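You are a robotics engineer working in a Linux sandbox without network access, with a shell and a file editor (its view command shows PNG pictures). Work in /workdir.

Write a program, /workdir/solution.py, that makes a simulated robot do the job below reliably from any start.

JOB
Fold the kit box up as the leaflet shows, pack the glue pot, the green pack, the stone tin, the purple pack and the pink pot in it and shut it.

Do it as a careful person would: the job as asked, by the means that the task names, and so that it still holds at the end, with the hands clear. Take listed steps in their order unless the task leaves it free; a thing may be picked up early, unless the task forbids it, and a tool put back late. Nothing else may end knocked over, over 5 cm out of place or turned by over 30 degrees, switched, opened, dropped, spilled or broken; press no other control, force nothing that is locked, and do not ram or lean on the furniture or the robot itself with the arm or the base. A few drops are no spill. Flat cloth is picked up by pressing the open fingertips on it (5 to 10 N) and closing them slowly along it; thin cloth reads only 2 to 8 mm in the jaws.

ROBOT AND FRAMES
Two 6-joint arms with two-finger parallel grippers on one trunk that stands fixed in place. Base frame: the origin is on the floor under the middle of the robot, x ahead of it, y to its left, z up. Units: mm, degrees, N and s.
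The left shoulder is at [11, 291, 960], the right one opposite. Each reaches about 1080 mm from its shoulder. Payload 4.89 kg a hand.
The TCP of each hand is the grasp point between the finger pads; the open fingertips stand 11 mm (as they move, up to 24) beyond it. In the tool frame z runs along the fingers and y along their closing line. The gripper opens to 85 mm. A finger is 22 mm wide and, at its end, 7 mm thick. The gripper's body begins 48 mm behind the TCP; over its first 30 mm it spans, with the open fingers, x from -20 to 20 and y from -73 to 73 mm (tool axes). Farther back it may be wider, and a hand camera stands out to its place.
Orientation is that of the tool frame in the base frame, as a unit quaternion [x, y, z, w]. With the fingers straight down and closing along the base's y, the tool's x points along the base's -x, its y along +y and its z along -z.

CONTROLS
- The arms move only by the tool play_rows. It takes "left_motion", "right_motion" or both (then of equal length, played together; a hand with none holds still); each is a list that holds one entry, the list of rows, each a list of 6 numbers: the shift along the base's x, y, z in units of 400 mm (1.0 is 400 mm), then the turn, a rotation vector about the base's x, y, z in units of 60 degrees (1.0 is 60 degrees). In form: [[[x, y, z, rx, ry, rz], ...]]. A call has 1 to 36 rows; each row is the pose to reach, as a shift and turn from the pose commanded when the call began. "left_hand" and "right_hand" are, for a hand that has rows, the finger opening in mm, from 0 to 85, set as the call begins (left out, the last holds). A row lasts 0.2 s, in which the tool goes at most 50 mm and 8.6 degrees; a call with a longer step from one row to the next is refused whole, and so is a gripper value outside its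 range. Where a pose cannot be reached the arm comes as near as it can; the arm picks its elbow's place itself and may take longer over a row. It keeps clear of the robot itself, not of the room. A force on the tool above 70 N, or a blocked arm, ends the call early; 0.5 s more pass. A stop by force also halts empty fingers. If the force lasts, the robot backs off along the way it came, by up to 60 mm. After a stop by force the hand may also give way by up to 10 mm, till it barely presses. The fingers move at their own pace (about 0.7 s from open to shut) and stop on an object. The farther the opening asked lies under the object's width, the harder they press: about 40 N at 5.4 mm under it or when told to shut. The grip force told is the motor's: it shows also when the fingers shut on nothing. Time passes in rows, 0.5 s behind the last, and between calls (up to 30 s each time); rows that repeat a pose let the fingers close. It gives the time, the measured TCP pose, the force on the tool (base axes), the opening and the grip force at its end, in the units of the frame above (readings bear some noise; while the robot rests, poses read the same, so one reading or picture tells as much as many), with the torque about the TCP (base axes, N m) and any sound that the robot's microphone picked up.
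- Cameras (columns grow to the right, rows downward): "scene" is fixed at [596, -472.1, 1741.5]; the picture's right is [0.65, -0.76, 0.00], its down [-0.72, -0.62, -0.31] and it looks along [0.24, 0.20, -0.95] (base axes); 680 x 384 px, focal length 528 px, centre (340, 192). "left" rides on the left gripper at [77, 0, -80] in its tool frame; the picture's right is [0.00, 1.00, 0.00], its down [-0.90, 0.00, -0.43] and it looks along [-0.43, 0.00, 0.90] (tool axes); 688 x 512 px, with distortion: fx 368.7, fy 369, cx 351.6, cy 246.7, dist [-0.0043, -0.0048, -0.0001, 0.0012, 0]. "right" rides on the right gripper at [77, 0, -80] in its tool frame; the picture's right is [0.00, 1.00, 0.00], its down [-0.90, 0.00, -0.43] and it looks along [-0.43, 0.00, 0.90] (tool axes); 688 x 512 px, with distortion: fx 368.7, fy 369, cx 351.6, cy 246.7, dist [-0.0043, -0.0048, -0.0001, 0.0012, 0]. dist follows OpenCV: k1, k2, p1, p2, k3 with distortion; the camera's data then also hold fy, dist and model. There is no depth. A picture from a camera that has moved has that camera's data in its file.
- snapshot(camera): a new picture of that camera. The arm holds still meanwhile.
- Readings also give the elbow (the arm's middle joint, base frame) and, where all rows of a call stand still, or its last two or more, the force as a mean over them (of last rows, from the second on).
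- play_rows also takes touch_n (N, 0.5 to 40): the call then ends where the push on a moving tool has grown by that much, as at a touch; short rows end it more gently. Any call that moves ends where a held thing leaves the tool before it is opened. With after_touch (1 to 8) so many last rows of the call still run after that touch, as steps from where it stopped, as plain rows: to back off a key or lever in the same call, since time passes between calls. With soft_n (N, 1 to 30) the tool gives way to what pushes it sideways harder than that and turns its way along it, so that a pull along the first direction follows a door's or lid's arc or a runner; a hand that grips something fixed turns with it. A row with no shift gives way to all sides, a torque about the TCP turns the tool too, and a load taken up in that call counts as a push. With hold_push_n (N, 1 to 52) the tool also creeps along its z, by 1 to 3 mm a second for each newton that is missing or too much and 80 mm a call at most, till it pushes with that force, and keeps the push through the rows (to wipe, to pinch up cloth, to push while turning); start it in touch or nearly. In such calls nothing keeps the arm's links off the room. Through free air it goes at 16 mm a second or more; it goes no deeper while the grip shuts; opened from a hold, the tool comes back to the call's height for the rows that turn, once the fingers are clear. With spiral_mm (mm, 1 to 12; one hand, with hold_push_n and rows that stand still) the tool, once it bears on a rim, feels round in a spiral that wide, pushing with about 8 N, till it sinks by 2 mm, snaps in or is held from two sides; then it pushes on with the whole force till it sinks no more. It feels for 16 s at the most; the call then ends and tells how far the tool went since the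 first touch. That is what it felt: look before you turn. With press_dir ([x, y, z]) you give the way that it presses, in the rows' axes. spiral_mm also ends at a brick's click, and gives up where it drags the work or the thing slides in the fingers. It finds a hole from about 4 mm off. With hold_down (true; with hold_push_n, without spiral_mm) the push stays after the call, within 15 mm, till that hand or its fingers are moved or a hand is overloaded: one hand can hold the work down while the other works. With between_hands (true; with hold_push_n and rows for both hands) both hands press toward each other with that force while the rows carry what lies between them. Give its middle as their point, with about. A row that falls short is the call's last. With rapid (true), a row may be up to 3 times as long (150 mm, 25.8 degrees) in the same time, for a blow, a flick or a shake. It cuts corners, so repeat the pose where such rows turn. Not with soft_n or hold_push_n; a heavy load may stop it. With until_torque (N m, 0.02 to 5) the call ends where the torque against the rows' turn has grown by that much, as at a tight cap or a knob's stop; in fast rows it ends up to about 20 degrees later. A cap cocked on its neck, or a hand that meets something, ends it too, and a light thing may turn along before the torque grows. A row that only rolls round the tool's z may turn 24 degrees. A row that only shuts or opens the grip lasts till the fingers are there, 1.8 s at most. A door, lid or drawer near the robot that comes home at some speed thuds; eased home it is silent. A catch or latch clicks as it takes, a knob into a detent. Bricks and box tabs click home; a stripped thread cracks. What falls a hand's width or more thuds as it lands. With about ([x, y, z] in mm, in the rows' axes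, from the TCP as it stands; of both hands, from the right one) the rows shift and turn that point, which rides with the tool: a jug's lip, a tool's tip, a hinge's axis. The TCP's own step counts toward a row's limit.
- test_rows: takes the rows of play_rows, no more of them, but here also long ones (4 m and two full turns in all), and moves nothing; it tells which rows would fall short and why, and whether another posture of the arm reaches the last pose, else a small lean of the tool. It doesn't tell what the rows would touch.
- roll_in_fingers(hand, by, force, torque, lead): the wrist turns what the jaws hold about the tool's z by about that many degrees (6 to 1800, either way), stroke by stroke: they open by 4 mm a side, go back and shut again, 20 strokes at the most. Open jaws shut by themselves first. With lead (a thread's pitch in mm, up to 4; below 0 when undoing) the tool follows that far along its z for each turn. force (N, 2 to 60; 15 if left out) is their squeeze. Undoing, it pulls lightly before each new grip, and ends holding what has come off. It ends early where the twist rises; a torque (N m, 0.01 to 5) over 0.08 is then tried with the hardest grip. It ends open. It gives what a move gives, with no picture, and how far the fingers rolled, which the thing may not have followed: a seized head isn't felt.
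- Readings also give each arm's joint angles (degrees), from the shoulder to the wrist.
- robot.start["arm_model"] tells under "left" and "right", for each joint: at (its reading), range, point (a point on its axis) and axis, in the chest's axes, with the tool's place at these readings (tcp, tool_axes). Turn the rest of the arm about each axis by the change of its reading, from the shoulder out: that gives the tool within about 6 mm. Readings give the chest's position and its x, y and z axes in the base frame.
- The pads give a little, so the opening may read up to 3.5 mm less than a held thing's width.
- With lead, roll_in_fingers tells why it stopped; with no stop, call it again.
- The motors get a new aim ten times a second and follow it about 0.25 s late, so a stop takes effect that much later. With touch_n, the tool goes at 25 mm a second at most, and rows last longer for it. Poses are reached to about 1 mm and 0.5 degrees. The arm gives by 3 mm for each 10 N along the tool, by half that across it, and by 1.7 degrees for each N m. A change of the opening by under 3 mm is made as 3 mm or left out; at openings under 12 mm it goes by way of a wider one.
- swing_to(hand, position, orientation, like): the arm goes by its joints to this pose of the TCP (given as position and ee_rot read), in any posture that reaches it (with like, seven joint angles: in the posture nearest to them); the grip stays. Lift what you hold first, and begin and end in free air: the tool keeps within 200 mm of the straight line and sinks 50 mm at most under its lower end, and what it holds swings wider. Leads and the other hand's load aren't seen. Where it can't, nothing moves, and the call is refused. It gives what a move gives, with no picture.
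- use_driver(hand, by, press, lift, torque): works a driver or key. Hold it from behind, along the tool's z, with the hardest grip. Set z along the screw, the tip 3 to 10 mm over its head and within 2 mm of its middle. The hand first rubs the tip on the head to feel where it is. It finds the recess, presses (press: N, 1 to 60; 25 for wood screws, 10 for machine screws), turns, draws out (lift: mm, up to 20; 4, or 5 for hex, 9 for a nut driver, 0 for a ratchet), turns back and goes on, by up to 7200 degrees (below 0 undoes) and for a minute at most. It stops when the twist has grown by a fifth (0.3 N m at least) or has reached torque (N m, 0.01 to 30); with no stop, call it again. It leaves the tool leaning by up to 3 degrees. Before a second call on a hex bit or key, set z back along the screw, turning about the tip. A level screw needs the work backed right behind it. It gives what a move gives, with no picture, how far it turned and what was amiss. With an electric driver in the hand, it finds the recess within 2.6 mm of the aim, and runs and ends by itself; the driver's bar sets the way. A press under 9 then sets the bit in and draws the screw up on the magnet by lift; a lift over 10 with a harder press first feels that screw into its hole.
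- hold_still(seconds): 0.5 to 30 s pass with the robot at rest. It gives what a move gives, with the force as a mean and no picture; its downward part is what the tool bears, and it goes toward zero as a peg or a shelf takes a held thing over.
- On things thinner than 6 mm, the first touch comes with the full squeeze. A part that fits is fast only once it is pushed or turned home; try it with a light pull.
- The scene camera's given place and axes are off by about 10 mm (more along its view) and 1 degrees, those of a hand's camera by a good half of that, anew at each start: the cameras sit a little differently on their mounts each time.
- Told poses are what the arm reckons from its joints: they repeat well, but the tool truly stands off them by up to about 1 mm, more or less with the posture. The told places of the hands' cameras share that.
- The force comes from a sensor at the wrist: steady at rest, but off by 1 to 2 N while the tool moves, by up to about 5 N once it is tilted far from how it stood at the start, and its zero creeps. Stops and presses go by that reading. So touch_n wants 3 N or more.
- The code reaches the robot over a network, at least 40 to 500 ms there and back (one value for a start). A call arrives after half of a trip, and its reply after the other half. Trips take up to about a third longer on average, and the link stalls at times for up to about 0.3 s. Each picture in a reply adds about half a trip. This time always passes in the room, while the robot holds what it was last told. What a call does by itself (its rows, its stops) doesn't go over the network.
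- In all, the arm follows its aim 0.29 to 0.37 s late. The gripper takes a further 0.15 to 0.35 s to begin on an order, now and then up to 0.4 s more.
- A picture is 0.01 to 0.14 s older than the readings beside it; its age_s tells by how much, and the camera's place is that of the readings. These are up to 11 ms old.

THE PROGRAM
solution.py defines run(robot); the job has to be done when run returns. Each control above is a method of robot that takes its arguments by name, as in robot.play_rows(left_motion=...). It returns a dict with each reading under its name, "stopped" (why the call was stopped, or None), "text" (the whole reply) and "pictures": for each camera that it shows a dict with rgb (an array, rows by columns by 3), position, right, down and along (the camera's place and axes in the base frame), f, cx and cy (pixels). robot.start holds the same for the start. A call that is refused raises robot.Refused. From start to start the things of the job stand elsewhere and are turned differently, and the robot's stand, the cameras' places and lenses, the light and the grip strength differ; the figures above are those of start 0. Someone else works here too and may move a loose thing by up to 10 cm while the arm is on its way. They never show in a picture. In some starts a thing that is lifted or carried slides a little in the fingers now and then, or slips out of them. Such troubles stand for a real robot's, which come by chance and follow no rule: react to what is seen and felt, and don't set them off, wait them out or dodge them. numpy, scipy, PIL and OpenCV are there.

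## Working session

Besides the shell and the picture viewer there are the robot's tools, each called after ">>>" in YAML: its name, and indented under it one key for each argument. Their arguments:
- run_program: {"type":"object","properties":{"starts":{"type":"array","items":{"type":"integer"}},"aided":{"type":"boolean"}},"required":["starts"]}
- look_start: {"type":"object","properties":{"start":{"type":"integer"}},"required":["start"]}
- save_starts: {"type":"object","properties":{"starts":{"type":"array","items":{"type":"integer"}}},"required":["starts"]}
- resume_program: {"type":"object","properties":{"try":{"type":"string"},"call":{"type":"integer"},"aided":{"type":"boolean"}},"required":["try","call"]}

Start 0 reads:
time: 0.0
left_position: [553.3, 88.2, 1007.9]
left_ee_rot: [0.0, 1.0, 0.0, 0.0]
left_force: [0.0, 0.0, 0.0]
left_ft_torque: [0.0, 0.0, 0.0]
left_finger_gap: 85.1
left_finger_force: 0.0
left_joint angles: [20.9, 14.5, 0.0, 93.5, 108.0, 90.0, 20.9]
left_elbow: [157.1, 375.2, 1371.0]
right_position: [421.2, -369.6, 978.0]
right_ee_rot: [0.0, 1.0, 0.0, 0.001]
right_force: [0.0, 0.0, 0.0]
right_ft_torque: [0.0, 0.0, 0.0]
right_finger_gap: 85.1
right_finger_force: 0.0
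right_joint angles: [-13.7, -17.1, 0.0, 129.0, 112.0, 90.0, -13.6]
right_elbow: [-60.1, -383.9, 1366.0]
chest position: [-0.0, 0.1, 960.0]
chest axes: [[1.0, 0.0, 0.0], [0.0, 1.0, 0.0], [0.0, 0.0, 1.0]]
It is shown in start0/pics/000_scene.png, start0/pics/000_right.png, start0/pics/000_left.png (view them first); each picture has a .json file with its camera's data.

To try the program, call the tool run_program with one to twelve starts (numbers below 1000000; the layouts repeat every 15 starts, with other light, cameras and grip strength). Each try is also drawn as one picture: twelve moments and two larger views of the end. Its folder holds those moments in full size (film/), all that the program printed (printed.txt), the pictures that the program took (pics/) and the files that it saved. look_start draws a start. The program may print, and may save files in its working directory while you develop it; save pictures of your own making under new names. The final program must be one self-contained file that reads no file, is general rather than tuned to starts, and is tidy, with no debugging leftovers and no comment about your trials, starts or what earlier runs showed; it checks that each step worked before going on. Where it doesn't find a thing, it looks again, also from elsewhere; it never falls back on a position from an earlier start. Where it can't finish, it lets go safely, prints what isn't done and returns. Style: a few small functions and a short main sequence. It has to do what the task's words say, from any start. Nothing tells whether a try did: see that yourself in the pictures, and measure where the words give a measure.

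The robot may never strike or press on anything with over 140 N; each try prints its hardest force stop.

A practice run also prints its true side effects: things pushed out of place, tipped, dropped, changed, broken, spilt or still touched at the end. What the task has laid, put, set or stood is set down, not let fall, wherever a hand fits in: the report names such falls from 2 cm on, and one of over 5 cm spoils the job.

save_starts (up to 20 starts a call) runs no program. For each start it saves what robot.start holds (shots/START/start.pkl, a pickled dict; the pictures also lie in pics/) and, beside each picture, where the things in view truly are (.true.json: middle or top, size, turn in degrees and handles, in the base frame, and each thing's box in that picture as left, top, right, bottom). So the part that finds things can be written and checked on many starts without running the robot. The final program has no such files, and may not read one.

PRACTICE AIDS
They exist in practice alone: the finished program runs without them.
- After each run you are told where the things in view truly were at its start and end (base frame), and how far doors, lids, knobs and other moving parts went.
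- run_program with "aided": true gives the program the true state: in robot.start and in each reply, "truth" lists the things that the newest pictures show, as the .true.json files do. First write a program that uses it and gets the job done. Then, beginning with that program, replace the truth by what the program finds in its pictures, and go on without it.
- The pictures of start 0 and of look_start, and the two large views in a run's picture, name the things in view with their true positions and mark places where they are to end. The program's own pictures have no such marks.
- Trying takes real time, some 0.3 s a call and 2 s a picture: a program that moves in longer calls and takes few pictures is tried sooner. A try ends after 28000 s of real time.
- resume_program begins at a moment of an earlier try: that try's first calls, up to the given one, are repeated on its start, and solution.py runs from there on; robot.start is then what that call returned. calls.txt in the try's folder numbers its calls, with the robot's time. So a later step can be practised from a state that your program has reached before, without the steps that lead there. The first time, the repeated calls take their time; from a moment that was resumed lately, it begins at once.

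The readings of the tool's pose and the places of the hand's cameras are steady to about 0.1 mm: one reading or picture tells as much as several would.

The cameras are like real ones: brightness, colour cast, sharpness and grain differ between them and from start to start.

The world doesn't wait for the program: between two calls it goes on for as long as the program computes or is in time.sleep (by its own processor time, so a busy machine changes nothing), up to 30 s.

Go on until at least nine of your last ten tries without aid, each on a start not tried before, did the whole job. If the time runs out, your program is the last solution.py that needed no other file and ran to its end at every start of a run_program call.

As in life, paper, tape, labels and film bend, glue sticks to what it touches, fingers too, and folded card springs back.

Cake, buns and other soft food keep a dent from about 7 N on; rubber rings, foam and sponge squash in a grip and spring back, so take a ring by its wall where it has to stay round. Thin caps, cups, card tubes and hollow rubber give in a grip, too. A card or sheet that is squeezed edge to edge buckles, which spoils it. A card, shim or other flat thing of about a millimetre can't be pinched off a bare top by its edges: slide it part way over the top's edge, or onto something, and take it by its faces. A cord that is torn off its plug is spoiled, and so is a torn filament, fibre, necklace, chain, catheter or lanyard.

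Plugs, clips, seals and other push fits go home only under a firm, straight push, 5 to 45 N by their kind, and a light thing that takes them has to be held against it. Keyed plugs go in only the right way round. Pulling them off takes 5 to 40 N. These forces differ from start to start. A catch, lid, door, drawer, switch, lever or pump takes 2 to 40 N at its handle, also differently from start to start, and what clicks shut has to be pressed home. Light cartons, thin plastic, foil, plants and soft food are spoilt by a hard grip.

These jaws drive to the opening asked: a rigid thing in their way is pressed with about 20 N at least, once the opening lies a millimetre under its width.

```bash
cd /workdir; ls -laR . | head -50; cat start0/pics/*.json; nproc; free -g; python3 -c "import cv2, scipy, numpy; print(cv2.__version__, scipy.__version__, numpy.__version__)"
```

```text
.:
total 16
drwxr-xr-x  4 agent agent 4096 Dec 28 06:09 .
drwxr-xr-x 22 root  root  4096 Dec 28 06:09 ..
drwxr-xr-x  2 agent agent 4096 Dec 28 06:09 pics
drwxr-xr-x  3 agent agent 4096 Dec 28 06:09 start0

./pics:
total 8
drwxr-xr-x 2 agent agent 4096 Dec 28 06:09 .
drwxr-xr-x 4 agent agent 4096 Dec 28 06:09 ..

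./start0:
total 12
drwxr-xr-x 3 agent agent 4096 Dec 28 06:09 .
drwxr-xr-x 4 agent agent 4096 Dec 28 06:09 ..
drwxr-xr-x 2 agent agent 4096 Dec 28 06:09 pics

./start0/pics:
total 1164
drwxr-xr-x 2 agent agent   4096 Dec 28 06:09 .
drwxr-xr-x 3 agent agent   4096 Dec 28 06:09 ..
-rw-r--r-- 1 agent agent    270 Jan  1  1970 000_left.json
-rw-r--r-- 1 agent agent 406309 Jan  1  1970 000_left.png
-rw-r--r-- 1 agent agent    274 Jan  1  1970 000_right.json
-rw-r--r-- 1 agent agent 386926 Jan  1  1970 000_right.png
-rw-r--r-- 1 agent agent    195 Jan  1  1970 000_scene.json
-rw-r--r-- 1 agent agent 370590 Jan  1  1970 000_scene.png
{"position": [475.1, 88.1, 1088.5], "right": [0.0006, 1.0, -0.0014], "down": [0.9027, 0.0, 0.4303], "along": [0.4303, -0.0015, -0.9027], "f": 368.7, "cx": 351.6, "cy": 246.7, "fy": 369.0, "dist": [-0.0043, -0.0048, -0.0001, 0.0012, 0], "model": "radial", "age_s": 0.084}{"position": [344.3, -369.4, 1057.8], "right": [0.0016, 1.0, -0.0009], "down": [0.9021, -0.001, 0.4316], "along": [0.4316, -0.0015, -0.9021], "f": 368.7, "cx": 351.6, "cy": 246.7, "fy": 369.0, "dist": [-0.0043, -0.0048, -0.0001, 0.0012, 0], "model": "radial", "age_s": 0.07}{"position": [596.0, -472.1, 1741.5], "right": [0.6489, -0.7609, 0.0], "down": [-0.7224, -0.616, -0.3141], "along": [0.239, 0.2038, -0.9494], "f": 527.5, "cx": 340.0, "cy": 192.0, "age_s": 0.069}2
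               total        used        free      shared  buff/cache   available
Mem:               3           0           3           0           0           3
Swap:              0           0           0
4.12.0 1.16.1 2.3.5
```

View /workdir/start0/pics/000_scene.png

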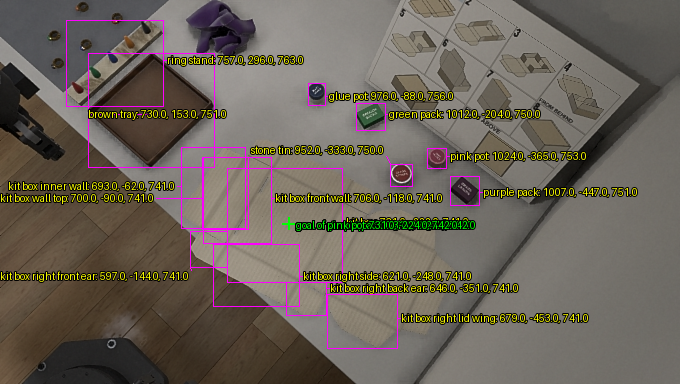

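View /workdir/start0/pics/000_right.png

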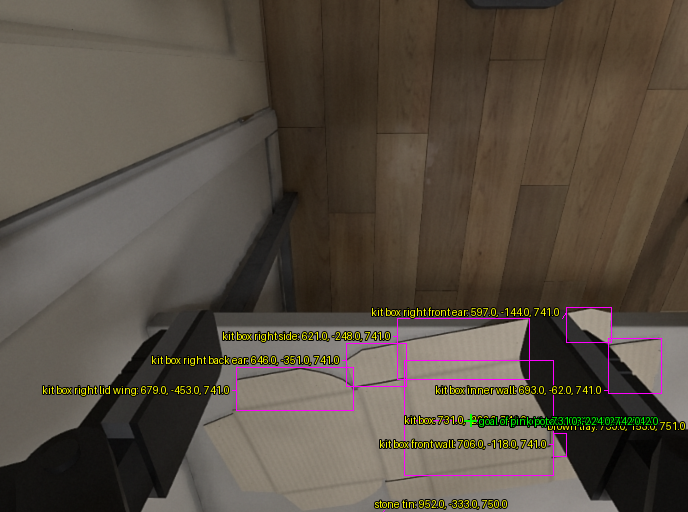

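View /workdir/start0/pics/000_left.png

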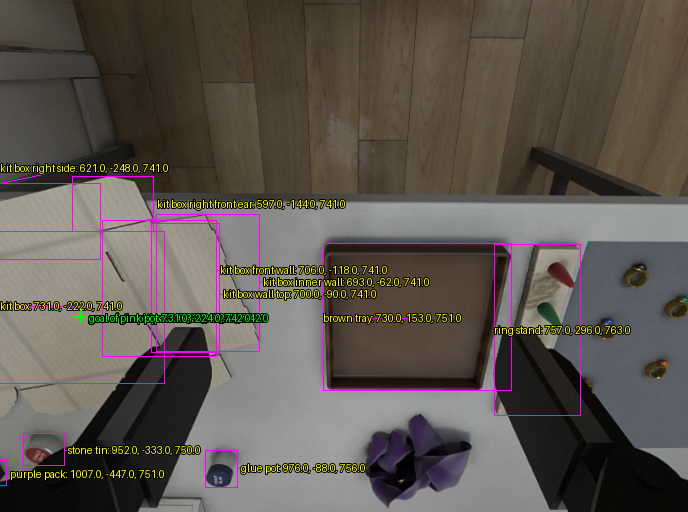

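>>> save_starts:
  starts: [0,1,2,3,4,5,6,7,8,9,10,11,12,13,14]

```text
shots/0: start.pkl, pics/000_scene.true.json, pics/000_right.true.json, pics/000_left.true.json
shots/1: start.pkl, pics/000_scene.true.json, pics/000_right.true.json, pics/000_left.true.json
shots/2: start.pkl, pics/000_scene.true.json, pics/000_right.true.json, pics/000_left.true.json
shots/3: start.pkl, pics/000_scene.true.json, pics/000_right.true.json, pics/000_left.true.json
shots/4: start.pkl, pics/000_scene.true.json, pics/000_right.true.json, pics/000_left.true.json
shots/5: start.pkl, pics/000_scene.true.json, pics/000_right.true.json, pics/000_left.true.json
shots/6: start.pkl, pics/000_scene.true.json, pics/000_right.true.json, pics/000_left.true.json
shots/7: start.pkl, pics/000_scene.true.json, pics/000_right.true.json, pics/000_left.true.json
shots/8: start.pkl, pics/000_scene.true.json, pics/000_right.true.json, pics/000_left.true.json
shots/9: start.pkl, pics/000_scene.true.json, pics/000_right.true.json, pics/000_left.true.json
shots/10: start.pkl, pics/000_scene.true.json, pics/000_right.true.json, pics/000_left.true.json
shots/11: start.pkl, pics/000_scene.true.json, pics/000_right.true.json, pics/000_left.true.json
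shots/12: start.pkl, pics/000_scene.true.json, pics/000_right.true.json, pics/000_left.true.json
shots/13: start.pkl, pics/000_scene.true.json, pics/000_right.true.json, pics/000_left.true.json
shots/14: start.pkl, pics/000_scene.true.json, pics/000_right.true.json, pics/000_left.true.json
```

```bash
cd /workdir; ls shots/0 shots/0/pics; cat shots/0/pics/000_scene.true.json; python3 -c "
import pickle, pprint
s=pickle.load(open('shots/0/start.pkl','rb'))
for k,v in s.items():
    if k!='pictures': print(k); pprint.pprint(v, width=200)
print({k:(list(v.keys())) for k,v in s['pictures'].items()})
"
python3 -c "
import cv2
im=cv2.imread('shots/0/pics/000_scene.png'); cv2.imwrite('/tmp/a.png', cv2.resize(im,None,fx=2.5,fy=2.5,interpolation=cv2.INTER_CUBIC))
"
```

```text
shots/0:
pics
start.pkl

shots/0/pics:
000_left.json
000_left.png
000_left.true.json
000_right.json
000_right.png
000_right.true.json
000_scene.json
000_scene.png
000_scene.true.json
{"time_s": 0.0, "things": [{"name": "kit box", "centre": [731.0, -222.0, 741.0], "size": [172.0, 161.0, 2.0], "yaw": -167.0, "tilt": 0, "foot_top_z": [740.0, 742.0], "box": [227, 168, 342, 282]}, {"name": "glue pot", "centre": [976.0, -88.0, 756.0], "size": [34.0, 34.0, 33.0], "yaw": 174.0, "tilt": 0, "foot_top_z": [740.0, 773.0], "box": [308, 83, 325, 105]}, {"name": "kit box inside", "top": [731.0, -224.0, 742.0], "size": [146.0, 126.0], "yaw": -167.0}, {"name": "green pack", "centre": [1012.0, -204.0, 750.0], "size": [48.0, 34.0, 20.0], "yaw": -21.0, "tilt": 0, "foot_top_z": [740.0, 760.0], "box": [356, 103, 385, 130]}, {"name": "stone tin", "centre": [952.0, -333.0, 750.0], "size": [42.0, 42.0, 20.0], "yaw": -36.0, "tilt": 0, "foot_top_z": [740.0, 760.0], "box": [390, 164, 412, 186]}, {"name": "purple pack", "centre": [1007.0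, -447.0, 751.0], "size": [44.0, 32.0, 22.0], "yaw": -92.0, "tilt": 0, "foot_top_z": [740.0, 762.0], "box": [450, 176, 479, 205]}, {"name": "pink pot", "centre": [1024.0, -365.0, 753.0], "size": [34.0, 34.0, 26.0], "yaw": -96.0, "tilt": 0, "foot_top_z": [740.0, 766.0], "box": [427, 148, 446, 168]}, {"name": "brown tray", "centre": [730.0, 153.0, 751.0], "size": [184.0, 184.0, 22.0], "yaw": -90.0, "tilt": 0, "foot_top_z": [740.0, 762.0], "box": [88, 53, 214, 167]}, {"name": "kit box right back ear", "centre": [646.0, -351.0, 741.0], "handles": [[655.0, -372.0, 741.0]], "moves": "turns", "axis": [-0.97, -0.23, 0.0], "pivot": [638.0, -324.0, 741.0], "now": 0.0, "shut_open": [90.0, 0.0], "box": [286, 282, 326, 315]}, {"name": "kit box right side", "centre": [621.0, -248.0, 741.0], "moves": "turns", "axis": [-0.23, 0.97, 0.0], "pivot": [647.0, -242.0, 741.0], "now": 0.0, "shut_open": [90.0, 0.0], "box": [213, 244, 299, 306]}, {"name": "kit box inner wall", "centre": [693.0, -62.0, 741.0], "handles": [[689.0, -44.0, 741.0]], "moves": "turns", "axis": [0.97, 0.23, 0.0], "pivot": [699.0, -87.0, 741.0], "now": -0.0, "shut_open": [90.0, 0.0], "box": [181, 147, 245, 228]}, {"name": "kit box wall top", "centre": [700.0, -90.0, 741.0], "moves": "turns", "axis": [0.97, 0.23, 0.0], "pivot": [700.0, -93.0, 741.0], "now": -0.0, "shut_open": [90.0, 0.0], "box": [202, 157, 248, 229]}, {"name": "kit box right front ear", "centre": [597.0, -144.0, 741.0], "handles": [[596.0, -121.0, 741.0]], "moves": "turns", "axis": [0.97, 0.23, 0.0], "pivot": [603.0, -172.0, 741.0], "now": -0.0, "shut_open": [90.0, 0.0], "box": [190, 231, 227, 267]}, {"name": "kit box right lid wing", "centre": [679.0, -453.0, 741.0], "handles": [[666.0, -469.0, 741.0]], "moves": "turns", "axis": [-0.23, 0.97, 0.0], "pivot":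 [699.0, -445.0, 741.0], "now": 0.0, "shut_open": [90.0, 0.0], "box": [327, 294, 397, 348]}, {"name": "kit box front wall", "centre": [706.0, -118.0, 741.0], "moves": "turns", "axis": [0.97, 0.23, 0.0], "pivot": [712.0, -144.0, 741.0], "now": -0.0, "shut_open": [90.0, 0.0], "box": [203, 157, 271, 243]}, {"name": "ring stand", "centre": [757.0, 296.0, 763.0], "size": [236.0, 42.0, 46.0], "yaw": 0.0, "tilt": 0, "foot_top_z": [740.0, 786.0], "box": [66, 20, 163, 106]}]}stopped
None
text
('time: 0.0\n'
 'left_position: [553.3, 88.2, 1007.9]\n'
 'left_ee_rot: [0.0, 1.0, 0.0, 0.0]\n'
 'left_force: [0.0, 0.0, 0.0]\n'
 'left_ft_torque: [0.0, 0.0, 0.0]\n'
 'left_finger_gap: 85.1\n'
 'left_finger_force: 0.0\n'
 'left_joint angles: [20.9, 14.5, 0.0, 93.5, 108.0, 90.0, 20.9]\n'
 'left_elbow: [157.1, 375.2, 1371.0]\n'
 'right_position: [421.2, -369.6, 978.0]\n'
 'right_ee_rot: [0.0, 1.0, 0.0, 0.001]\n'
 'right_force: [0.0, 0.0, 0.0]\n'
 'right_ft_torque: [0.0, 0.0, 0.0]\n'
 'right_finger_gap: 85.1\n'
 'right_finger_force: 0.0\n'
 'right_joint angles: [-13.7, -17.1, 0.0, 129.0, 112.0, 90.0, -13.6]\n'
 'right_elbow: [-60.1, -383.9, 1366.0]\n'
 'chest position: [-0.0, 0.1, 960.0]\n'
 'chest axes: [[1.0, 0.0, 0.0], [0.0, 1.0, 0.0], [0.0, 0.0, 1.0]]')
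time
0.0
left_position
[553.3, 88.2, 1007.9]
left_ee_rot
[0.0, 1.0, 0.0, 0.0]
left_force
[0.0, 0.0, 0.0]
left_ft_torque
[0.0, 0.0, 0.0]
left_finger_gap
85.1
left_finger_force
0.0
left_joint angles
[20.9, 14.5, 0.0, 93.5, 108.0, 90.0, 20.9]
left_elbow
[157.1, 375.2, 1371.0]
right_position
[421.2, -369.6, 978.0]
right_ee_rot
[0.0, 1.0, 0.0, 0.001]
right_force
[0.0, 0.0, 0.0]
right_ft_torque
[0.0, 0.0, 0.0]
right_finger_gap
85.1
right_finger_force
0.0
right_joint angles
[-13.7, -17.1, 0.0, 129.0, 112.0, 90.0, -13.6]
right_elbow
[-60.1, -383.9, 1366.0]
chest position
[-0.0, 0.1, 960.0]
chest axes
[[1.0, 0.0, 0.0], [0.0, 1.0, 0.0], [0.0, 0.0, 1.0]]
arm_model
{'left': {'at': [20.91, 14.53, 0.0, 93.49, 108.03, 90.0, 20.91],
          'axis': [[0.0, 0.0, -1.0], [0.3568, 0.9342, 0.0], [0.0, 0.0, 0.0], [0.3568, 0.9342, 0.0], [-0.3568, -0.9342, 0.0], [0.9342, -0.3568, 0.0003], [-0.0003, 0.0001, 1.0]],
          'point': [[60.0, 420.0, 0.0], [10.8, 291.1, 0.0], [10.8, 291.1, 0.0], [157.1, 375.4, 411.4], [505.4, 242.4, 290.1], [460.0, 123.7, 290.1], [553.5, 88.1, 190.2]],
          'range': [[-170.0, 170.0], [-95.0, 112.0], [0.0, 0.0], [2.0, 164.0], [-66.0, 273.0], [-170.0, 170.0], [-175.0, 175.0]],
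          'slides': [False, False, False, False, False, False, False],
          'tcp': [553.5, 88.0, 48.1],
          'tool_axes': [[-1.0, -0.0001, -0.0003], [-0.0001, 1.0, -0.0001], [0.0003, -0.0001, -1.0]]},
 'right': {'at': [-13.65, -17.11, 0.0, 129.04, 112.01, 89.96, -13.61],
           'axis': [[0.0, 0.0, 1.0], [0.2361, 0.9717, 0.0], [0.0, 0.0, 0.0], [0.2361, 0.9717, 0.0], [-0.2361, -0.9717, 0.0], [-0.9717, 0.2361, -0.0016], [0.0017, 0.0003, -1.0]],
           'point': [[60.0, -420.0, 0.0], [92.6, -285.9, 0.0], [92.6, -285.9, 0.0], [-59.9, -383.7, 406.2], [293.5, -469.5, 259.8], [323.5, -346.1, 259.8], [420.8, -369.7, 160.0]],
           'range': [[-170.0, 170.0], [-95.0, 112.0], [0.0, 0.0], [2.0, 164.0], [-66.0, 273.0], [-170.0, 170.0], [-175.0, 175.0]],
           'slides': [False, False, False, False, False, False, False],
           'tcp': [421.1, -369.6, 17.9],
           'tool_axes': [[-1.0, 0.0009, -0.0017], [0.0009, 1.0, 0.0003], [0.0017, 0.0003, -1.0]]}}
{'scene': ['position', 'right', 'down', 'along', 'f', 'cx', 'cy', 'age_s', 'rgb'], 'right': ['position', 'right', 'down', 'along', 'f', 'cx', 'cy', 'fy', 'dist', 'model', 'age_s', 'rgb'], 'left': ['position', 'right', 'down', 'along', 'f', 'cx', 'cy', 'fy', 'dist', 'model', 'age_s', 'rgb']}
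```

View /tmp/a.png

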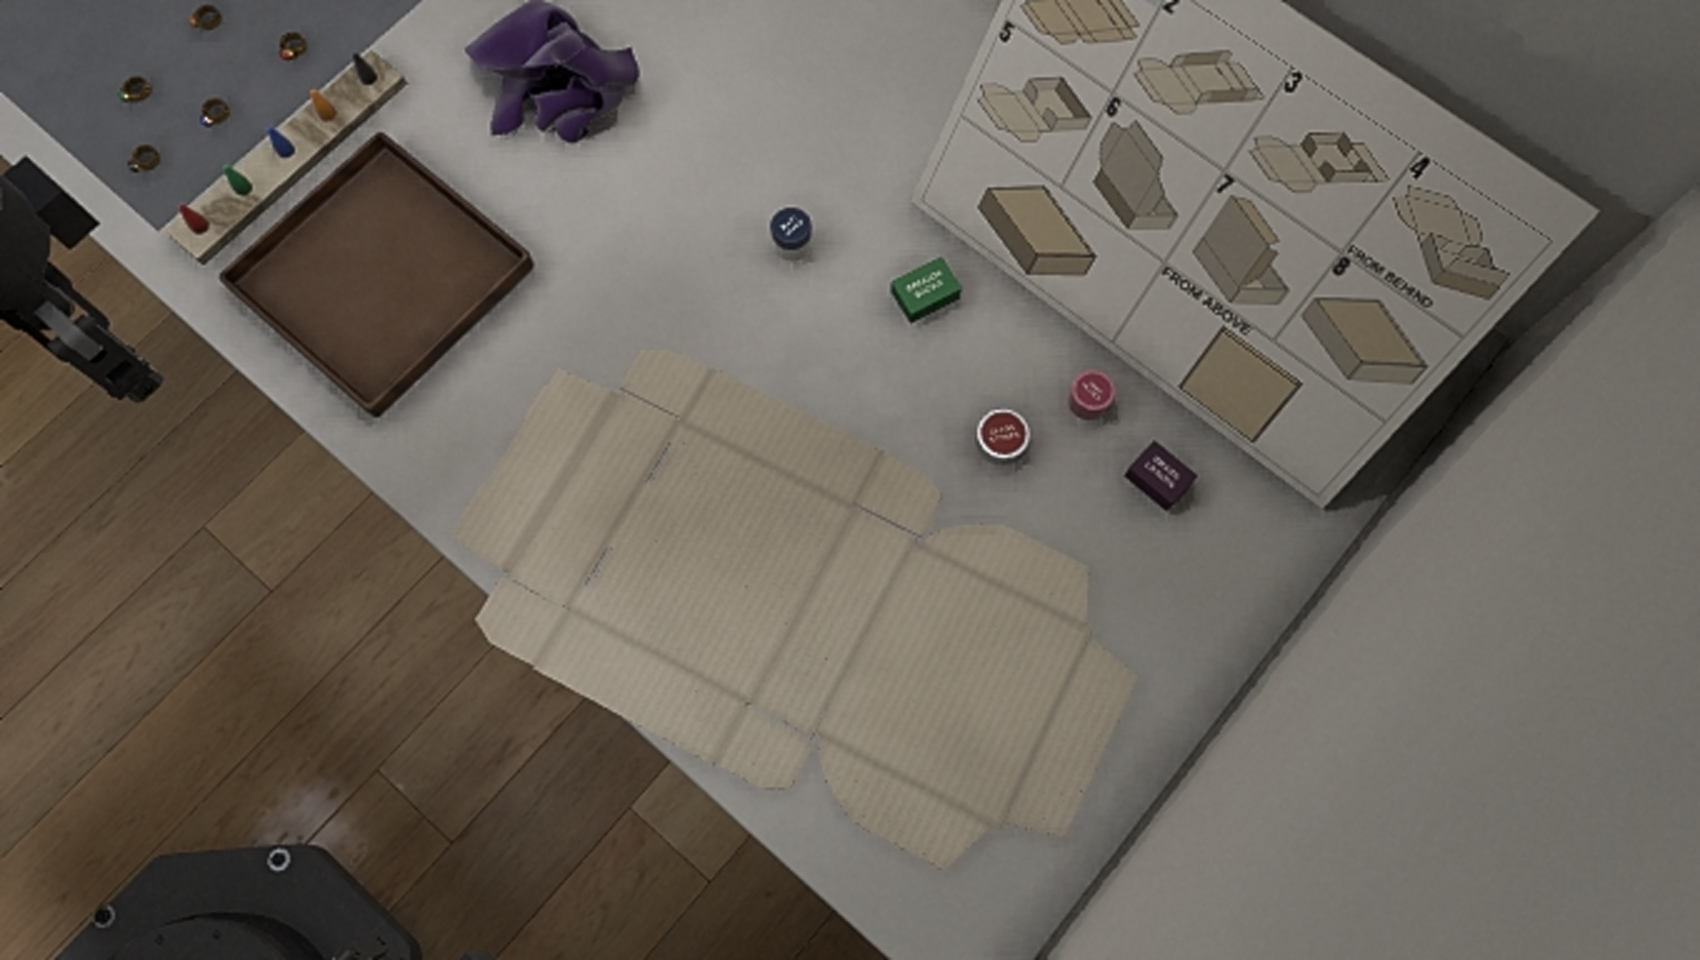

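```bash
cd /workdir; python3 -c "
import cv2, numpy as np
ims=[cv2.imread(f'shots/{i}/pics/000_scene.png') for i in range(15)]
for i,im in enumerate(ims): cv2.putText(im,str(i),(10,30),0,1,(0,255,255),2)
print([im.shape for im in ims])
ims=[cv2.resize(im,(680,384)) for im in ims]
cv2.imwrite('/tmp/a.png', np.vstack([np.hstack(ims[r*3:r*3+3]) for r in range(3)]))
cv2.imwrite('/tmp/b.png', np.vstack([np.hstack(ims[r*3:r*3+3]) for r in range(3,5)]))
"
python3 - <<'E'
import json,pickle
for i in range(15):
    T={}
    for c in ('scene','left','right'):
        for t in json.load(open(f'/workdir/shots/{i}/pics/000_{c}.true.json'))['things']: T[t['name']]=t
    s=pickle.load(open(f'/workdir/shots/{i}/start.pkl','rb'))
    print(i, s['left_position'], s['right_position'], s['chest position'], s['pictures']['scene']['position'], s['pictures']['scene']['f'])
    for n,t in T.items():
        if 'moves' in t: continue
        print('   ',n,t.get('centre',t.get('top')),t.get('size'),t.get('yaw'))
E
```

```text
[(384, 680, 3), (384, 680, 3), (384, 680, 3), (384, 680, 3), (384, 680, 3), (384, 680, 3), (384, 680, 3), (384, 680, 3), (384, 680, 3), (384, 680, 3), (384, 680, 3), (384, 680, 3), (384, 680, 3), (384, 680, 3), (384, 680, 3)]
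0 [553.3, 88.2, 1007.9] [421.2, -369.6, 978.0] [-0.0, 0.1, 960.0] [ 596.  -472.1 1741.5] 527.5
    kit box [731.0, -222.0, 741.0] [172.0, 161.0, 2.0] -167.0
    glue pot [976.0, -88.0, 756.0] [34.0, 34.0, 33.0] 174.0
    kit box inside [731.0, -224.0, 742.0] [146.0, 126.0] -167.0
    green pack [1012.0, -204.0, 750.0] [48.0, 34.0, 20.0] -21.0
    stone tin [952.0, -333.0, 750.0] [42.0, 42.0, 20.0] -36.0
    purple pack [1007.0, -447.0, 751.0] [44.0, 32.0, 22.0] -92.0
    pink pot [1024.0, -365.0, 753.0] [34.0, 34.0, 26.0] -96.0
    brown tray [730.0, 153.0, 751.0] [184.0, 184.0, 22.0] -90.0
    ring stand [757.0, 296.0, 763.0] [236.0, 42.0, 46.0] 0.0
1 [557.2, 59.6, 1052.5] [467.2, -309.8, 989.1] [0.1, -0.2, 959.9] [ 440.6 -419.5 2019.7] 527.5
    kit box [785.0, -156.0, 741.0] [172.0, 161.0, 2.0] 172.0
    glue pot [944.0, -353.0, 756.0] [34.0, 34.0, 33.0] 32.0
    kit box inside [784.0, -158.0, 742.0] [146.0, 126.0] 172.0
    green pack [914.0, -478.0, 750.0] [48.0, 34.0, 20.0] -158.0
    stone tin [991.0, -15.0, 750.0] [42.0, 42.0, 20.0] 121.0
    purple pack [985.0, -139.0, 751.0] [44.0, 32.0, 22.0] -157.0
    pink pot [981.0, -473.0, 753.0] [34.0, 34.0, 26.0] 58.0
    brown tray [730.0, 153.0, 751.0] [184.0, 184.0, 22.0] -90.0
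2 [560.1, 12.3, 998.7] [476.7, -401.7, 1024.4] [0.0, 0.0, 959.9] [ 643.5 -232.9 1717.1] 400.7
    kit box [739.0, -256.0, 741.0] [172.0, 161.0, 2.0] -168.0
    glue pot [997.0, -195.0, 756.0] [34.0, 34.0, 33.0] -175.0
    kit box inside [740.0, -257.0, 742.0] [146.0, 126.0] -168.0
    green pack [911.0, -133.0, 750.0] [48.0, 34.0, 20.0] -86.0
    stone tin [928.0, -232.0, 750.0] [42.0, 42.0, 20.0] 154.0
    purple pack [977.0, -355.0, 751.0] [44.0, 32.0, 22.0] 47.0
    pink pot [965.0, -437.0, 753.0] [34.0, 34.0, 26.0] -93.0
    brown tray [730.0, 103.0, 751.0] [184.0, 184.0, 22.0] -90.0
    ring stand [757.0, 247.0, 763.0] [236.0, 42.0, 46.0] 0.0
3 [547.0, 124.9, 1052.4] [474.4, -377.0, 980.0] [0.2, -0.1, 960.0] [ 573.5   89.  1724.1] 527.5
    kit box [736.0, -182.0, 741.0] [172.0, 161.0, 2.0] 153.0
    glue pot [965.0, -32.0, 756.0] [34.0, 34.0, 33.0] 46.0
    kit box inside [735.0, -184.0, 742.0] [146.0, 126.0] 153.0
    green pack [975.0, -115.0, 750.0] [48.0, 34.0, 20.0] 52.0
    stone tin [906.0, -282.0, 750.0] [42.0, 42.0, 20.0] -88.0
    purple pack [970.0, -288.0, 751.0] [44.0, 32.0, 22.0] 150.0
    pink pot [944.0, -360.0, 753.0] [34.0, 34.0, 26.0] 118.0
    brown tray [730.0, 153.0, 751.0] [184.0, 184.0, 22.0] -90.0
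4 [592.7, 67.5, 992.8] [565.2, -383.8, 973.6] [-0.1, -0.2, 959.9] [ 679.3 -128.4 1696.8] 398.1
    kit box [796.0, -148.0, 741.0] [172.0, 161.0, 2.0] -179.0
    glue pot [978.0, -110.0, 756.0] [34.0, 34.0, 33.0] -5.0
    kit box inside [796.0, -150.0, 742.0] [146.0, 126.0] -179.0
    green pack [992.0, -183.0, 750.0] [48.0, 34.0, 20.0] -29.0
    stone tin [996.0, -259.0, 750.0] [42.0, 42.0, 20.0] -61.0
    purple pack [1024.0, -17.0, 751.0] [44.0, 32.0, 22.0] -59.0
    pink pot [962.0, -466.0, 753.0] [34.0, 34.0, 26.0] -77.0
    brown tray [730.0, 153.0, 751.0] [184.0, 184.0, 22.0] -90.0
5 [551.3, 102.1, 1067.7] [456.0, -326.4, 1033.1] [0.1, -0.1, 960.0] [ 509.3 -455.  1713.4] 498.0
    kit box [772.0, -244.0, 741.0] [172.0, 161.0, 2.0] 175.0
    glue pot [980.0, -159.0, 756.0] [34.0, 34.0, 33.0] -105.0
    kit box inside [772.0, -245.0, 742.0] [146.0, 126.0] 175.0
    green pack [974.0, -265.0, 750.0] [48.0, 34.0, 20.0] -84.0
    stone tin [1004.0, -399.0, 750.0] [42.0, 42.0, 20.0] -106.0
    purple pack [838.0, 7.0, 751.0] [44.0, 32.0, 22.0] -62.0
    pink pot [947.0, -470.0, 753.0] [34.0, 34.0, 26.0] 86.0
    brown tray [730.0, 153.0, 751.0] [184.0, 184.0, 22.0] -90.0
    ring stand [757.0, 296.0, 763.0] [236.0, 42.0, 46.0] 0.0
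6 [551.3, 99.5, 1070.0] [416.6, -374.9, 974.9] [-0.1, -0.1, 960.0] [ 549.5 -206.1 1764.1] 432.9
    kit box [752.0, -202.0, 741.0] [172.0, 161.0, 2.0] 164.0
    glue pot [951.0, -87.0, 756.0] [34.0, 34.0, 33.0] 11.0
    kit box inside [752.0, -203.0, 742.0] [146.0, 126.0] 164.0
    green pack [952.0, -223.0, 750.0] [48.0, 34.0, 20.0] -36.0
    stone tin [917.0, -326.0, 750.0] [42.0, 42.0, 20.0] -101.0
    purple pack [1004.0, -362.0, 751.0] [44.0, 32.0, 22.0] 66.0
    pink pot [976.0, -464.0, 753.0] [34.0, 34.0, 26.0] -27.0
    brown tray [730.0, 153.0, 751.0] [184.0, 184.0, 22.0] -90.0
    ring stand [757.0, 296.0, 763.0] [236.0, 42.0, 46.0] 0.0
7 [557.8, 54.2, 1069.8] [422.4, -368.5, 978.8] [-0.1, 0.1, 960.0] [ 670.3  -18.8 1698.9] 489.5
    kit box [762.0, -203.0, 741.0] [172.0, 161.0, 2.0] 178.0
    glue pot [957.0, -94.0, 756.0] [34.0, 34.0, 33.0] -161.0
    kit box inside [762.0, -204.0, 742.0] [146.0, 126.0] 178.0
    green pack [986.0, -201.0, 750.0] [48.0, 34.0, 20.0] -113.0
    stone tin [951.0, -314.0, 750.0] [42.0, 42.0, 20.0] 17.0
    purple pack [934.0, -426.0, 751.0] [44.0, 32.0, 22.0] 91.0
    pink pot [998.0, -401.0, 753.0] [34.0, 34.0, 26.0] -7.0
    brown tray [730.0, 153.0, 751.0] [184.0, 184.0, 22.0] -90.0
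8 [559.4, 37.5, 1041.0] [513.6, -326.0, 983.8] [-0.1, -0.2, 960.0] [ 651.6   38.  1696. ] 438.8
    kit box [770.0, -181.0, 741.0] [172.0, 161.0, 2.0] -179.0
    glue pot [998.0, -252.0, 756.0] [34.0, 34.0, 33.0] -6.0
    kit box inside [770.0, -183.0, 742.0] [146.0, 126.0] -179.0
    green pack [976.0, -12.0, 750.0] [48.0, 34.0, 20.0] -26.0
    stone tin [972.0, -166.0, 750.0] [42.0, 42.0, 20.0] -90.0
    purple pack [991.0, -424.0, 751.0] [44.0, 32.0, 22.0] -84.0
    pink pot [924.0, -481.0, 753.0] [34.0, 34.0, 26.0] 131.0
    brown tray [730.0, 153.0, 751.0] [184.0, 184.0, 22.0] -90.0
9 [551.4, 101.7, 1015.7] [536.0, -394.7, 1058.9] [-0.2, -0.1, 959.9] [ 615.5 -457.7 1705. ] 503.2
    kit box [743.0, -200.0, 741.0] [172.0, 161.0, 2.0] -159.0
    glue pot [953.0, -80.0, 756.0] [34.0, 34.0, 33.0] 100.0
    kit box inside [743.0, -202.0, 742.0] [146.0, 126.0] -159.0
    green pack [991.0, -169.0, 750.0] [48.0, 34.0, 20.0] 55.0
    stone tin [988.0, -246.0, 750.0] [42.0, 42.0, 20.0] -73.0
    purple pack [977.0, -320.0, 751.0] [44.0, 32.0, 22.0] -82.0
    pink pot [980.0, -442.0, 753.0] [34.0, 34.0, 26.0] 96.0
    brown tray [730.0, 153.0, 751.0] [184.0, 184.0, 22.0] -90.0
    ring stand [757.0, 296.0, 763.0] [236.0, 42.0, 46.0] 0.0
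10 [552.8, 89.1, 1011.7] [460.6, -319.6, 1030.3] [-0.2, 0.1, 960.0] [ 639.9 -446.6 1732.9] 527.5
    kit box [777.0, -263.0, 741.0] [172.0, 161.0, 2.0] -158.0
    glue pot [941.0, -4.0, 756.0] [34.0, 34.0, 33.0] 103.0
    kit box inside [777.0, -264.0, 742.0] [146.0, 126.0] -158.0
    green pack [992.0, -283.0, 750.0] [48.0, 34.0, 20.0] 76.0
    stone tin [821.0, -39.0, 750.0] [42.0, 42.0, 20.0] -67.0
    purple pack [975.0, -107.0, 751.0] [44.0, 32.0, 22.0] 5.0
    pink pot [1002.0, -207.0, 753.0] [34.0, 34.0, 26.0] 132.0
    brown tray [730.0, 153.0, 751.0] [184.0, 184.0, 22.0] -90.0
    ring stand [757.0, 296.0, 763.0] [236.0, 42.0, 46.0] 0.0
11 [544.1, 134.9, 1035.3] [434.4, -354.2, 1068.6] [-0.1, 0.0, 960.0] [ 565.7 -335.7 1774. ] 501.6
    kit box [781.0, -190.0, 741.0] [172.0, 161.0, 2.0] 163.0
    glue pot [1008.0, -57.0, 756.0] [34.0, 34.0, 33.0] -35.0
    kit box inside [780.0, -191.0, 742.0] [146.0, 126.0] 163.0
    green pack [938.0, -13.0, 750.0] [48.0, 34.0, 20.0] 102.0
    stone tin [972.0, -220.0, 750.0] [42.0, 42.0, 20.0] -118.0
    purple pack [1023.0, -400.0, 751.0] [44.0, 32.0, 22.0] 175.0
    pink pot [956.0, -411.0, 753.0] [34.0, 34.0, 26.0] 61.0
    brown tray [730.0, 153.0, 751.0] [184.0, 184.0, 22.0] -90.0
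    ring stand [757.0, 296.0, 763.0] [236.0, 42.0, 46.0] 0.0
12 [614.9, 68.9, 1013.9] [453.6, -329.0, 974.7] [0.0, 0.0, 959.9] [ 5.3060e+02 -8.0000e-01  1.7105e+03] 515.5
    kit box [774.0, -202.0, 741.0] [172.0, 161.0, 2.0] 159.0
    glue pot [964.0, -221.0, 756.0] [34.0, 34.0, 33.0] -149.0
    kit box inside [774.0, -203.0, 742.0] [146.0, 126.0] 159.0
    green pack [997.0, -68.0, 750.0] [48.0, 34.0, 20.0] -80.0
    stone tin [989.0, -142.0, 750.0] [42.0, 42.0, 20.0] 18.0
    purple pack [998.0, -382.0, 751.0] [44.0, 32.0, 22.0] 4.0
    pink pot [1014.0, -291.0, 753.0] [34.0, 34.0, 26.0] 40.0
    brown tray [730.0, 153.0, 751.0] [184.0, 184.0, 22.0] -90.0
13 [553.2, 89.0, 1013.1] [465.0, -312.5, 1057.4] [-0.2, 0.0, 959.8] [ 576.3  -53.1 1744.2] 442.8
    kit box [770.0, -146.0, 741.0] [172.0, 161.0, 2.0] 159.0
    glue pot [1008.0, -180.0, 756.0] [34.0, 34.0, 33.0] 22.0
    kit box inside [769.0, -148.0, 742.0] [146.0, 126.0] 159.0
    green pack [982.0, -94.0, 750.0] [48.0, 34.0, 20.0] 2.0
    stone tin [963.0, -276.0, 750.0] [42.0, 42.0, 20.0] -142.0
    purple pack [987.0, -450.0, 751.0] [44.0, 32.0, 22.0] 8.0
    pink pot [906.0, -387.0, 753.0] [34.0, 34.0, 26.0] 22.0
    brown tray [730.0, 153.0, 751.0] [184.0, 184.0, 22.0] -90.0
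    ring stand [757.0, 296.0, 763.0] [236.0, 42.0, 46.0] 0.0
14 [601.5, 72.5, 1051.0] [475.3, -436.2, 1057.3] [-0.0, 0.2, 960.1] [ 540.3  449.6 1417.3] 527.5
    kit box [750.0, -212.0, 741.0] [172.0, 161.0, 2.0] 147.0
    glue pot [1012.0, -112.0, 756.0] [34.0, 34.0, 33.0] -71.0
    kit box inside [749.0, -213.0, 742.0] [146.0, 126.0] 147.0
    green pack [985.0, -199.0, 750.0] [48.0, 34.0, 20.0] -19.0
    stone tin [912.0, -374.0, 750.0] [42.0, 42.0, 20.0] -151.0
    purple pack [1000.0, -293.0, 751.0] [44.0, 32.0, 22.0] 125.0
    pink pot [1012.0, -427.0, 753.0] [34.0, 34.0, 26.0] -122.0
    brown tray [730.0, 153.0, 751.0] [184.0, 184.0, 22.0] -90.0
```

View /tmp/a.png

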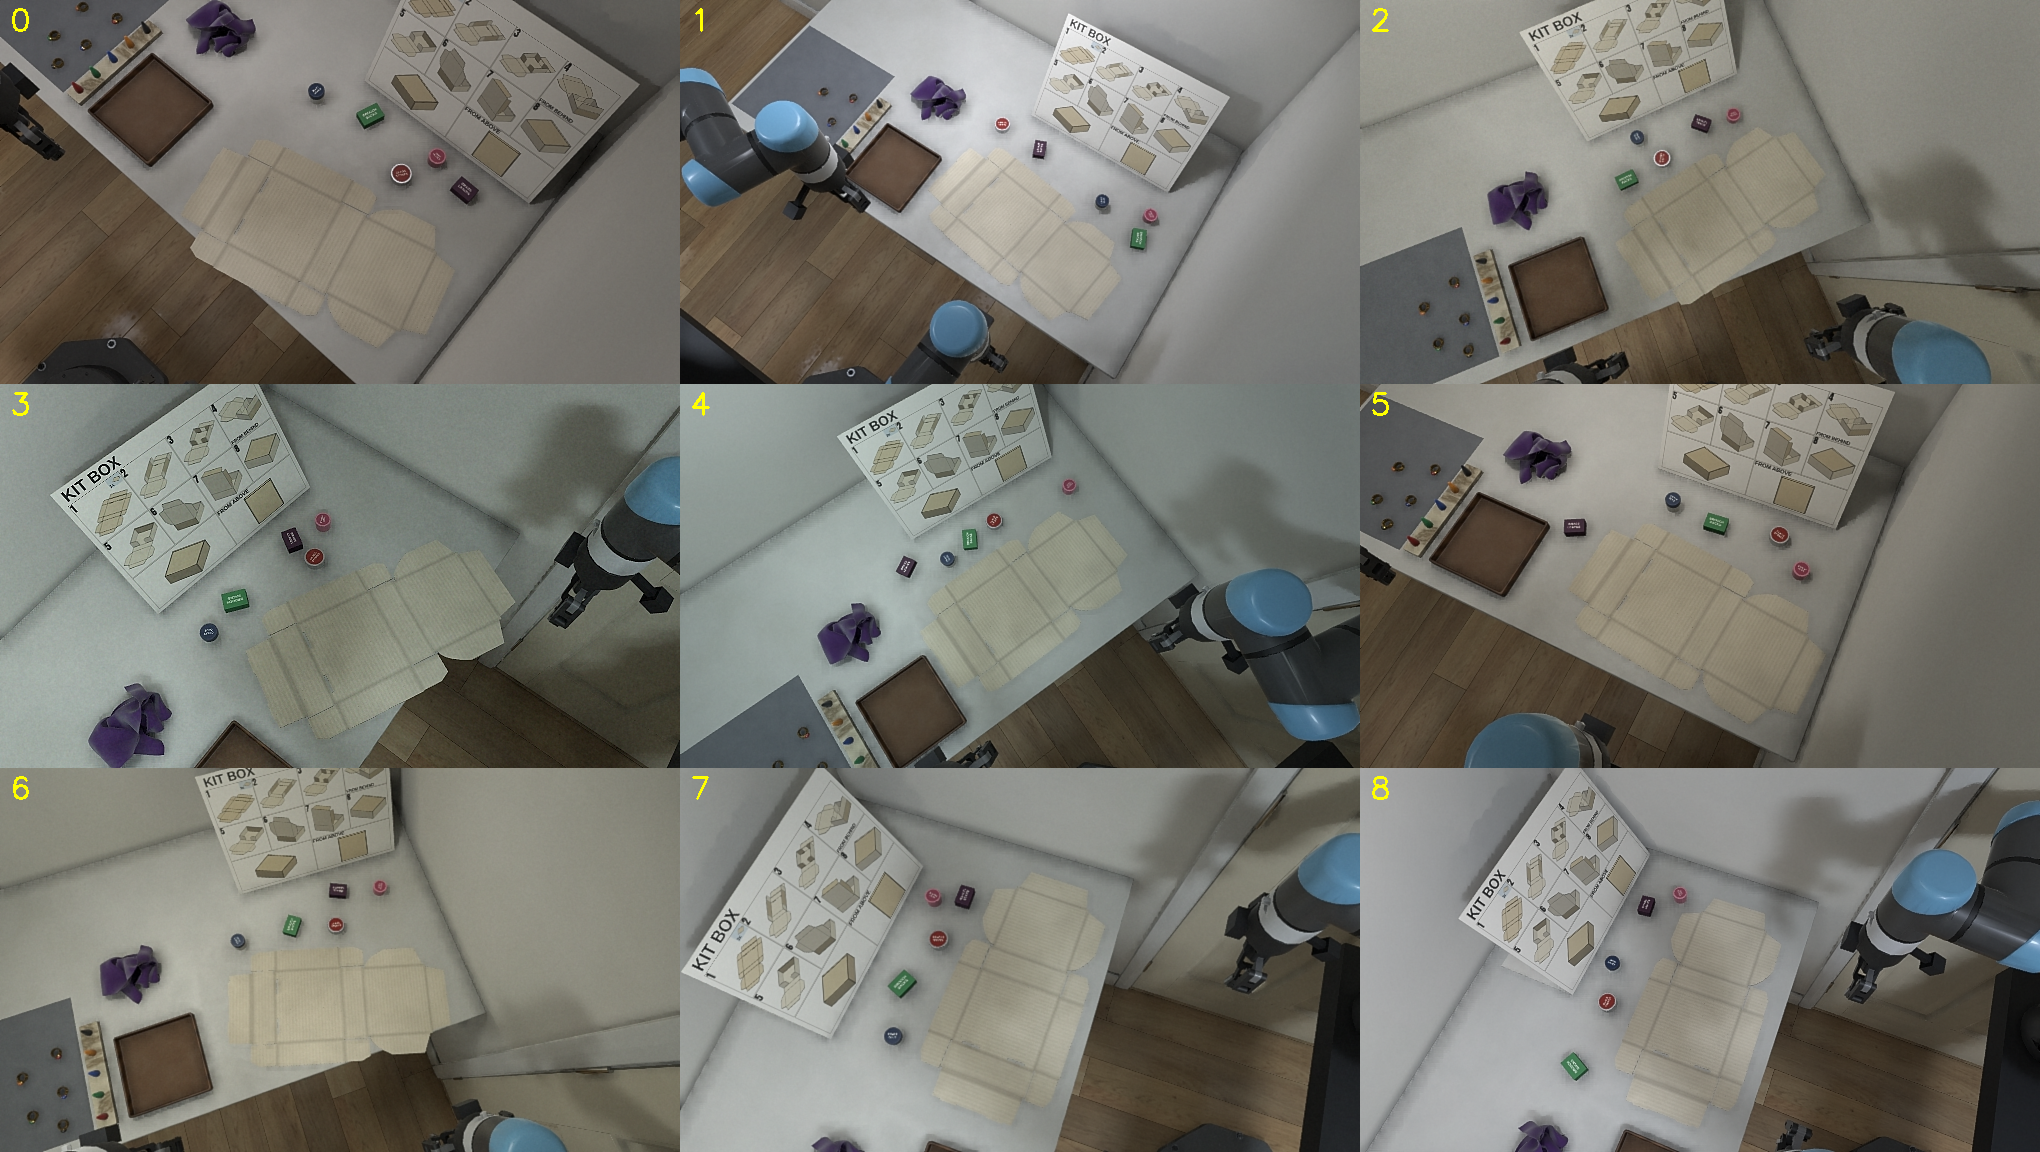

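View /tmp/b.png

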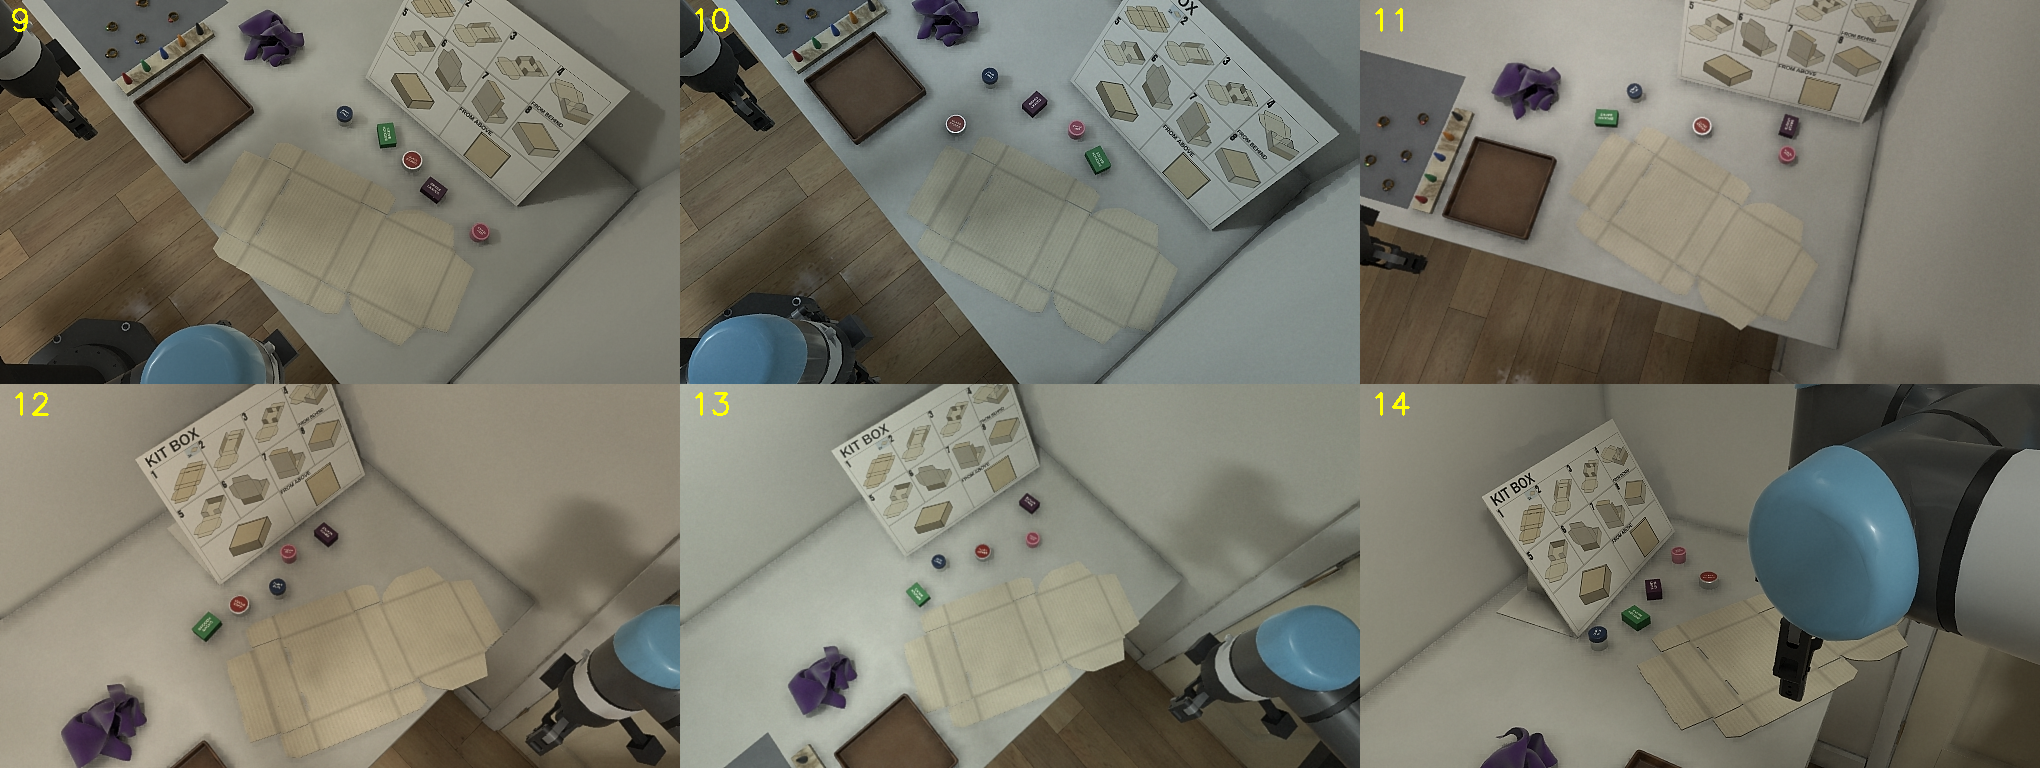

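```bash
mkdir -p /workdir/dev; cd /workdir; cat > solution.py <<'E'
import numpy as np, os, sys, pickle, json
from scipy.spatial.transform import Rotation as Rot, Slerp
import cv2
DOWN = Rot.from_quat([0,1,0,0])
def rz(a): return Rot.from_euler('z',a,degrees=True)
def ry(a): return Rot.from_euler('y',a,degrees=True)
def rx(a): return Rot.from_euler('x',a,degrees=True)
class A:
    def __init__(s, robot):
        s.r=robot; s.last=robot.start
        s.p={h:np.array(robot.start[h+'_position'],float) for h in ('left','right')}
        s.R={h:Rot.from_quat(robot.start[h+'_ee_rot']) for h in ('left','right')}
    def go(s,h,p,R,gap=None,**kw):
        p=np.array(p,float)
        d=p-s.p[h]; rv=(R*s.R[h].inv()).as_rotvec(degrees=True)
        n=int(max(1,np.ceil(np.linalg.norm(d)/40),np.ceil(np.linalg.norm(rv)/8)))
        rows=[list(d*(i/n)/400)+list(rv*(i/n)/60) for i in range(1,n+1)]
        a={h+'_motion':[rows]}
        if gap is not None: a[h+'_hand']=gap
        s.last=s.r.play_rows(**a,**kw)
        s.p[h]=p; s.R[h]=R
        print(h,p,s.last[h+'_position'],s.last['stopped'], list(s.last.get('pictures',{})))
        return s.last
def run(robot):
    print(os.getcwd(), os.listdir('.'), os.path.exists('/workdir/dev'), sys.version)
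    print([k for k in dir(robot) if not k.startswith('_')])
    a=A(robot)
    r=a.go('left',[800,-250,1080],ry(-20)*DOWN)
    print(r['text']); print(r.keys())
    print(json.dumps(r.get('truth')))
    r=robot.snapshot(camera='left'); print(r['text']); print(r.keys())
    r=a.go('left',[950,-300,950],ry(-25)*DOWN)
    r=robot.snapshot(camera='left')
    r=a.go('left',[1000,-230,930],ry(-25)*DOWN)
    r=robot.snapshot(camera='left')
    r=a.go('left',[1000,-370,930],ry(-25)*DOWN)
    r=robot.snapshot(camera='left')
    r=a.go('left',[780,-280,1000],ry(25)*DOWN)
    r=robot.snapshot(camera='left')
    r=a.go('left',[790,-130,860],ry(25)*DOWN)
    r=robot.snapshot(camera='left')
    r=a.go('left',[790,-400,860],ry(25)*DOWN)
    r=robot.snapshot(camera='left')
    print(json.dumps(r.get('truth')))
E
```

```text
(no output)
```

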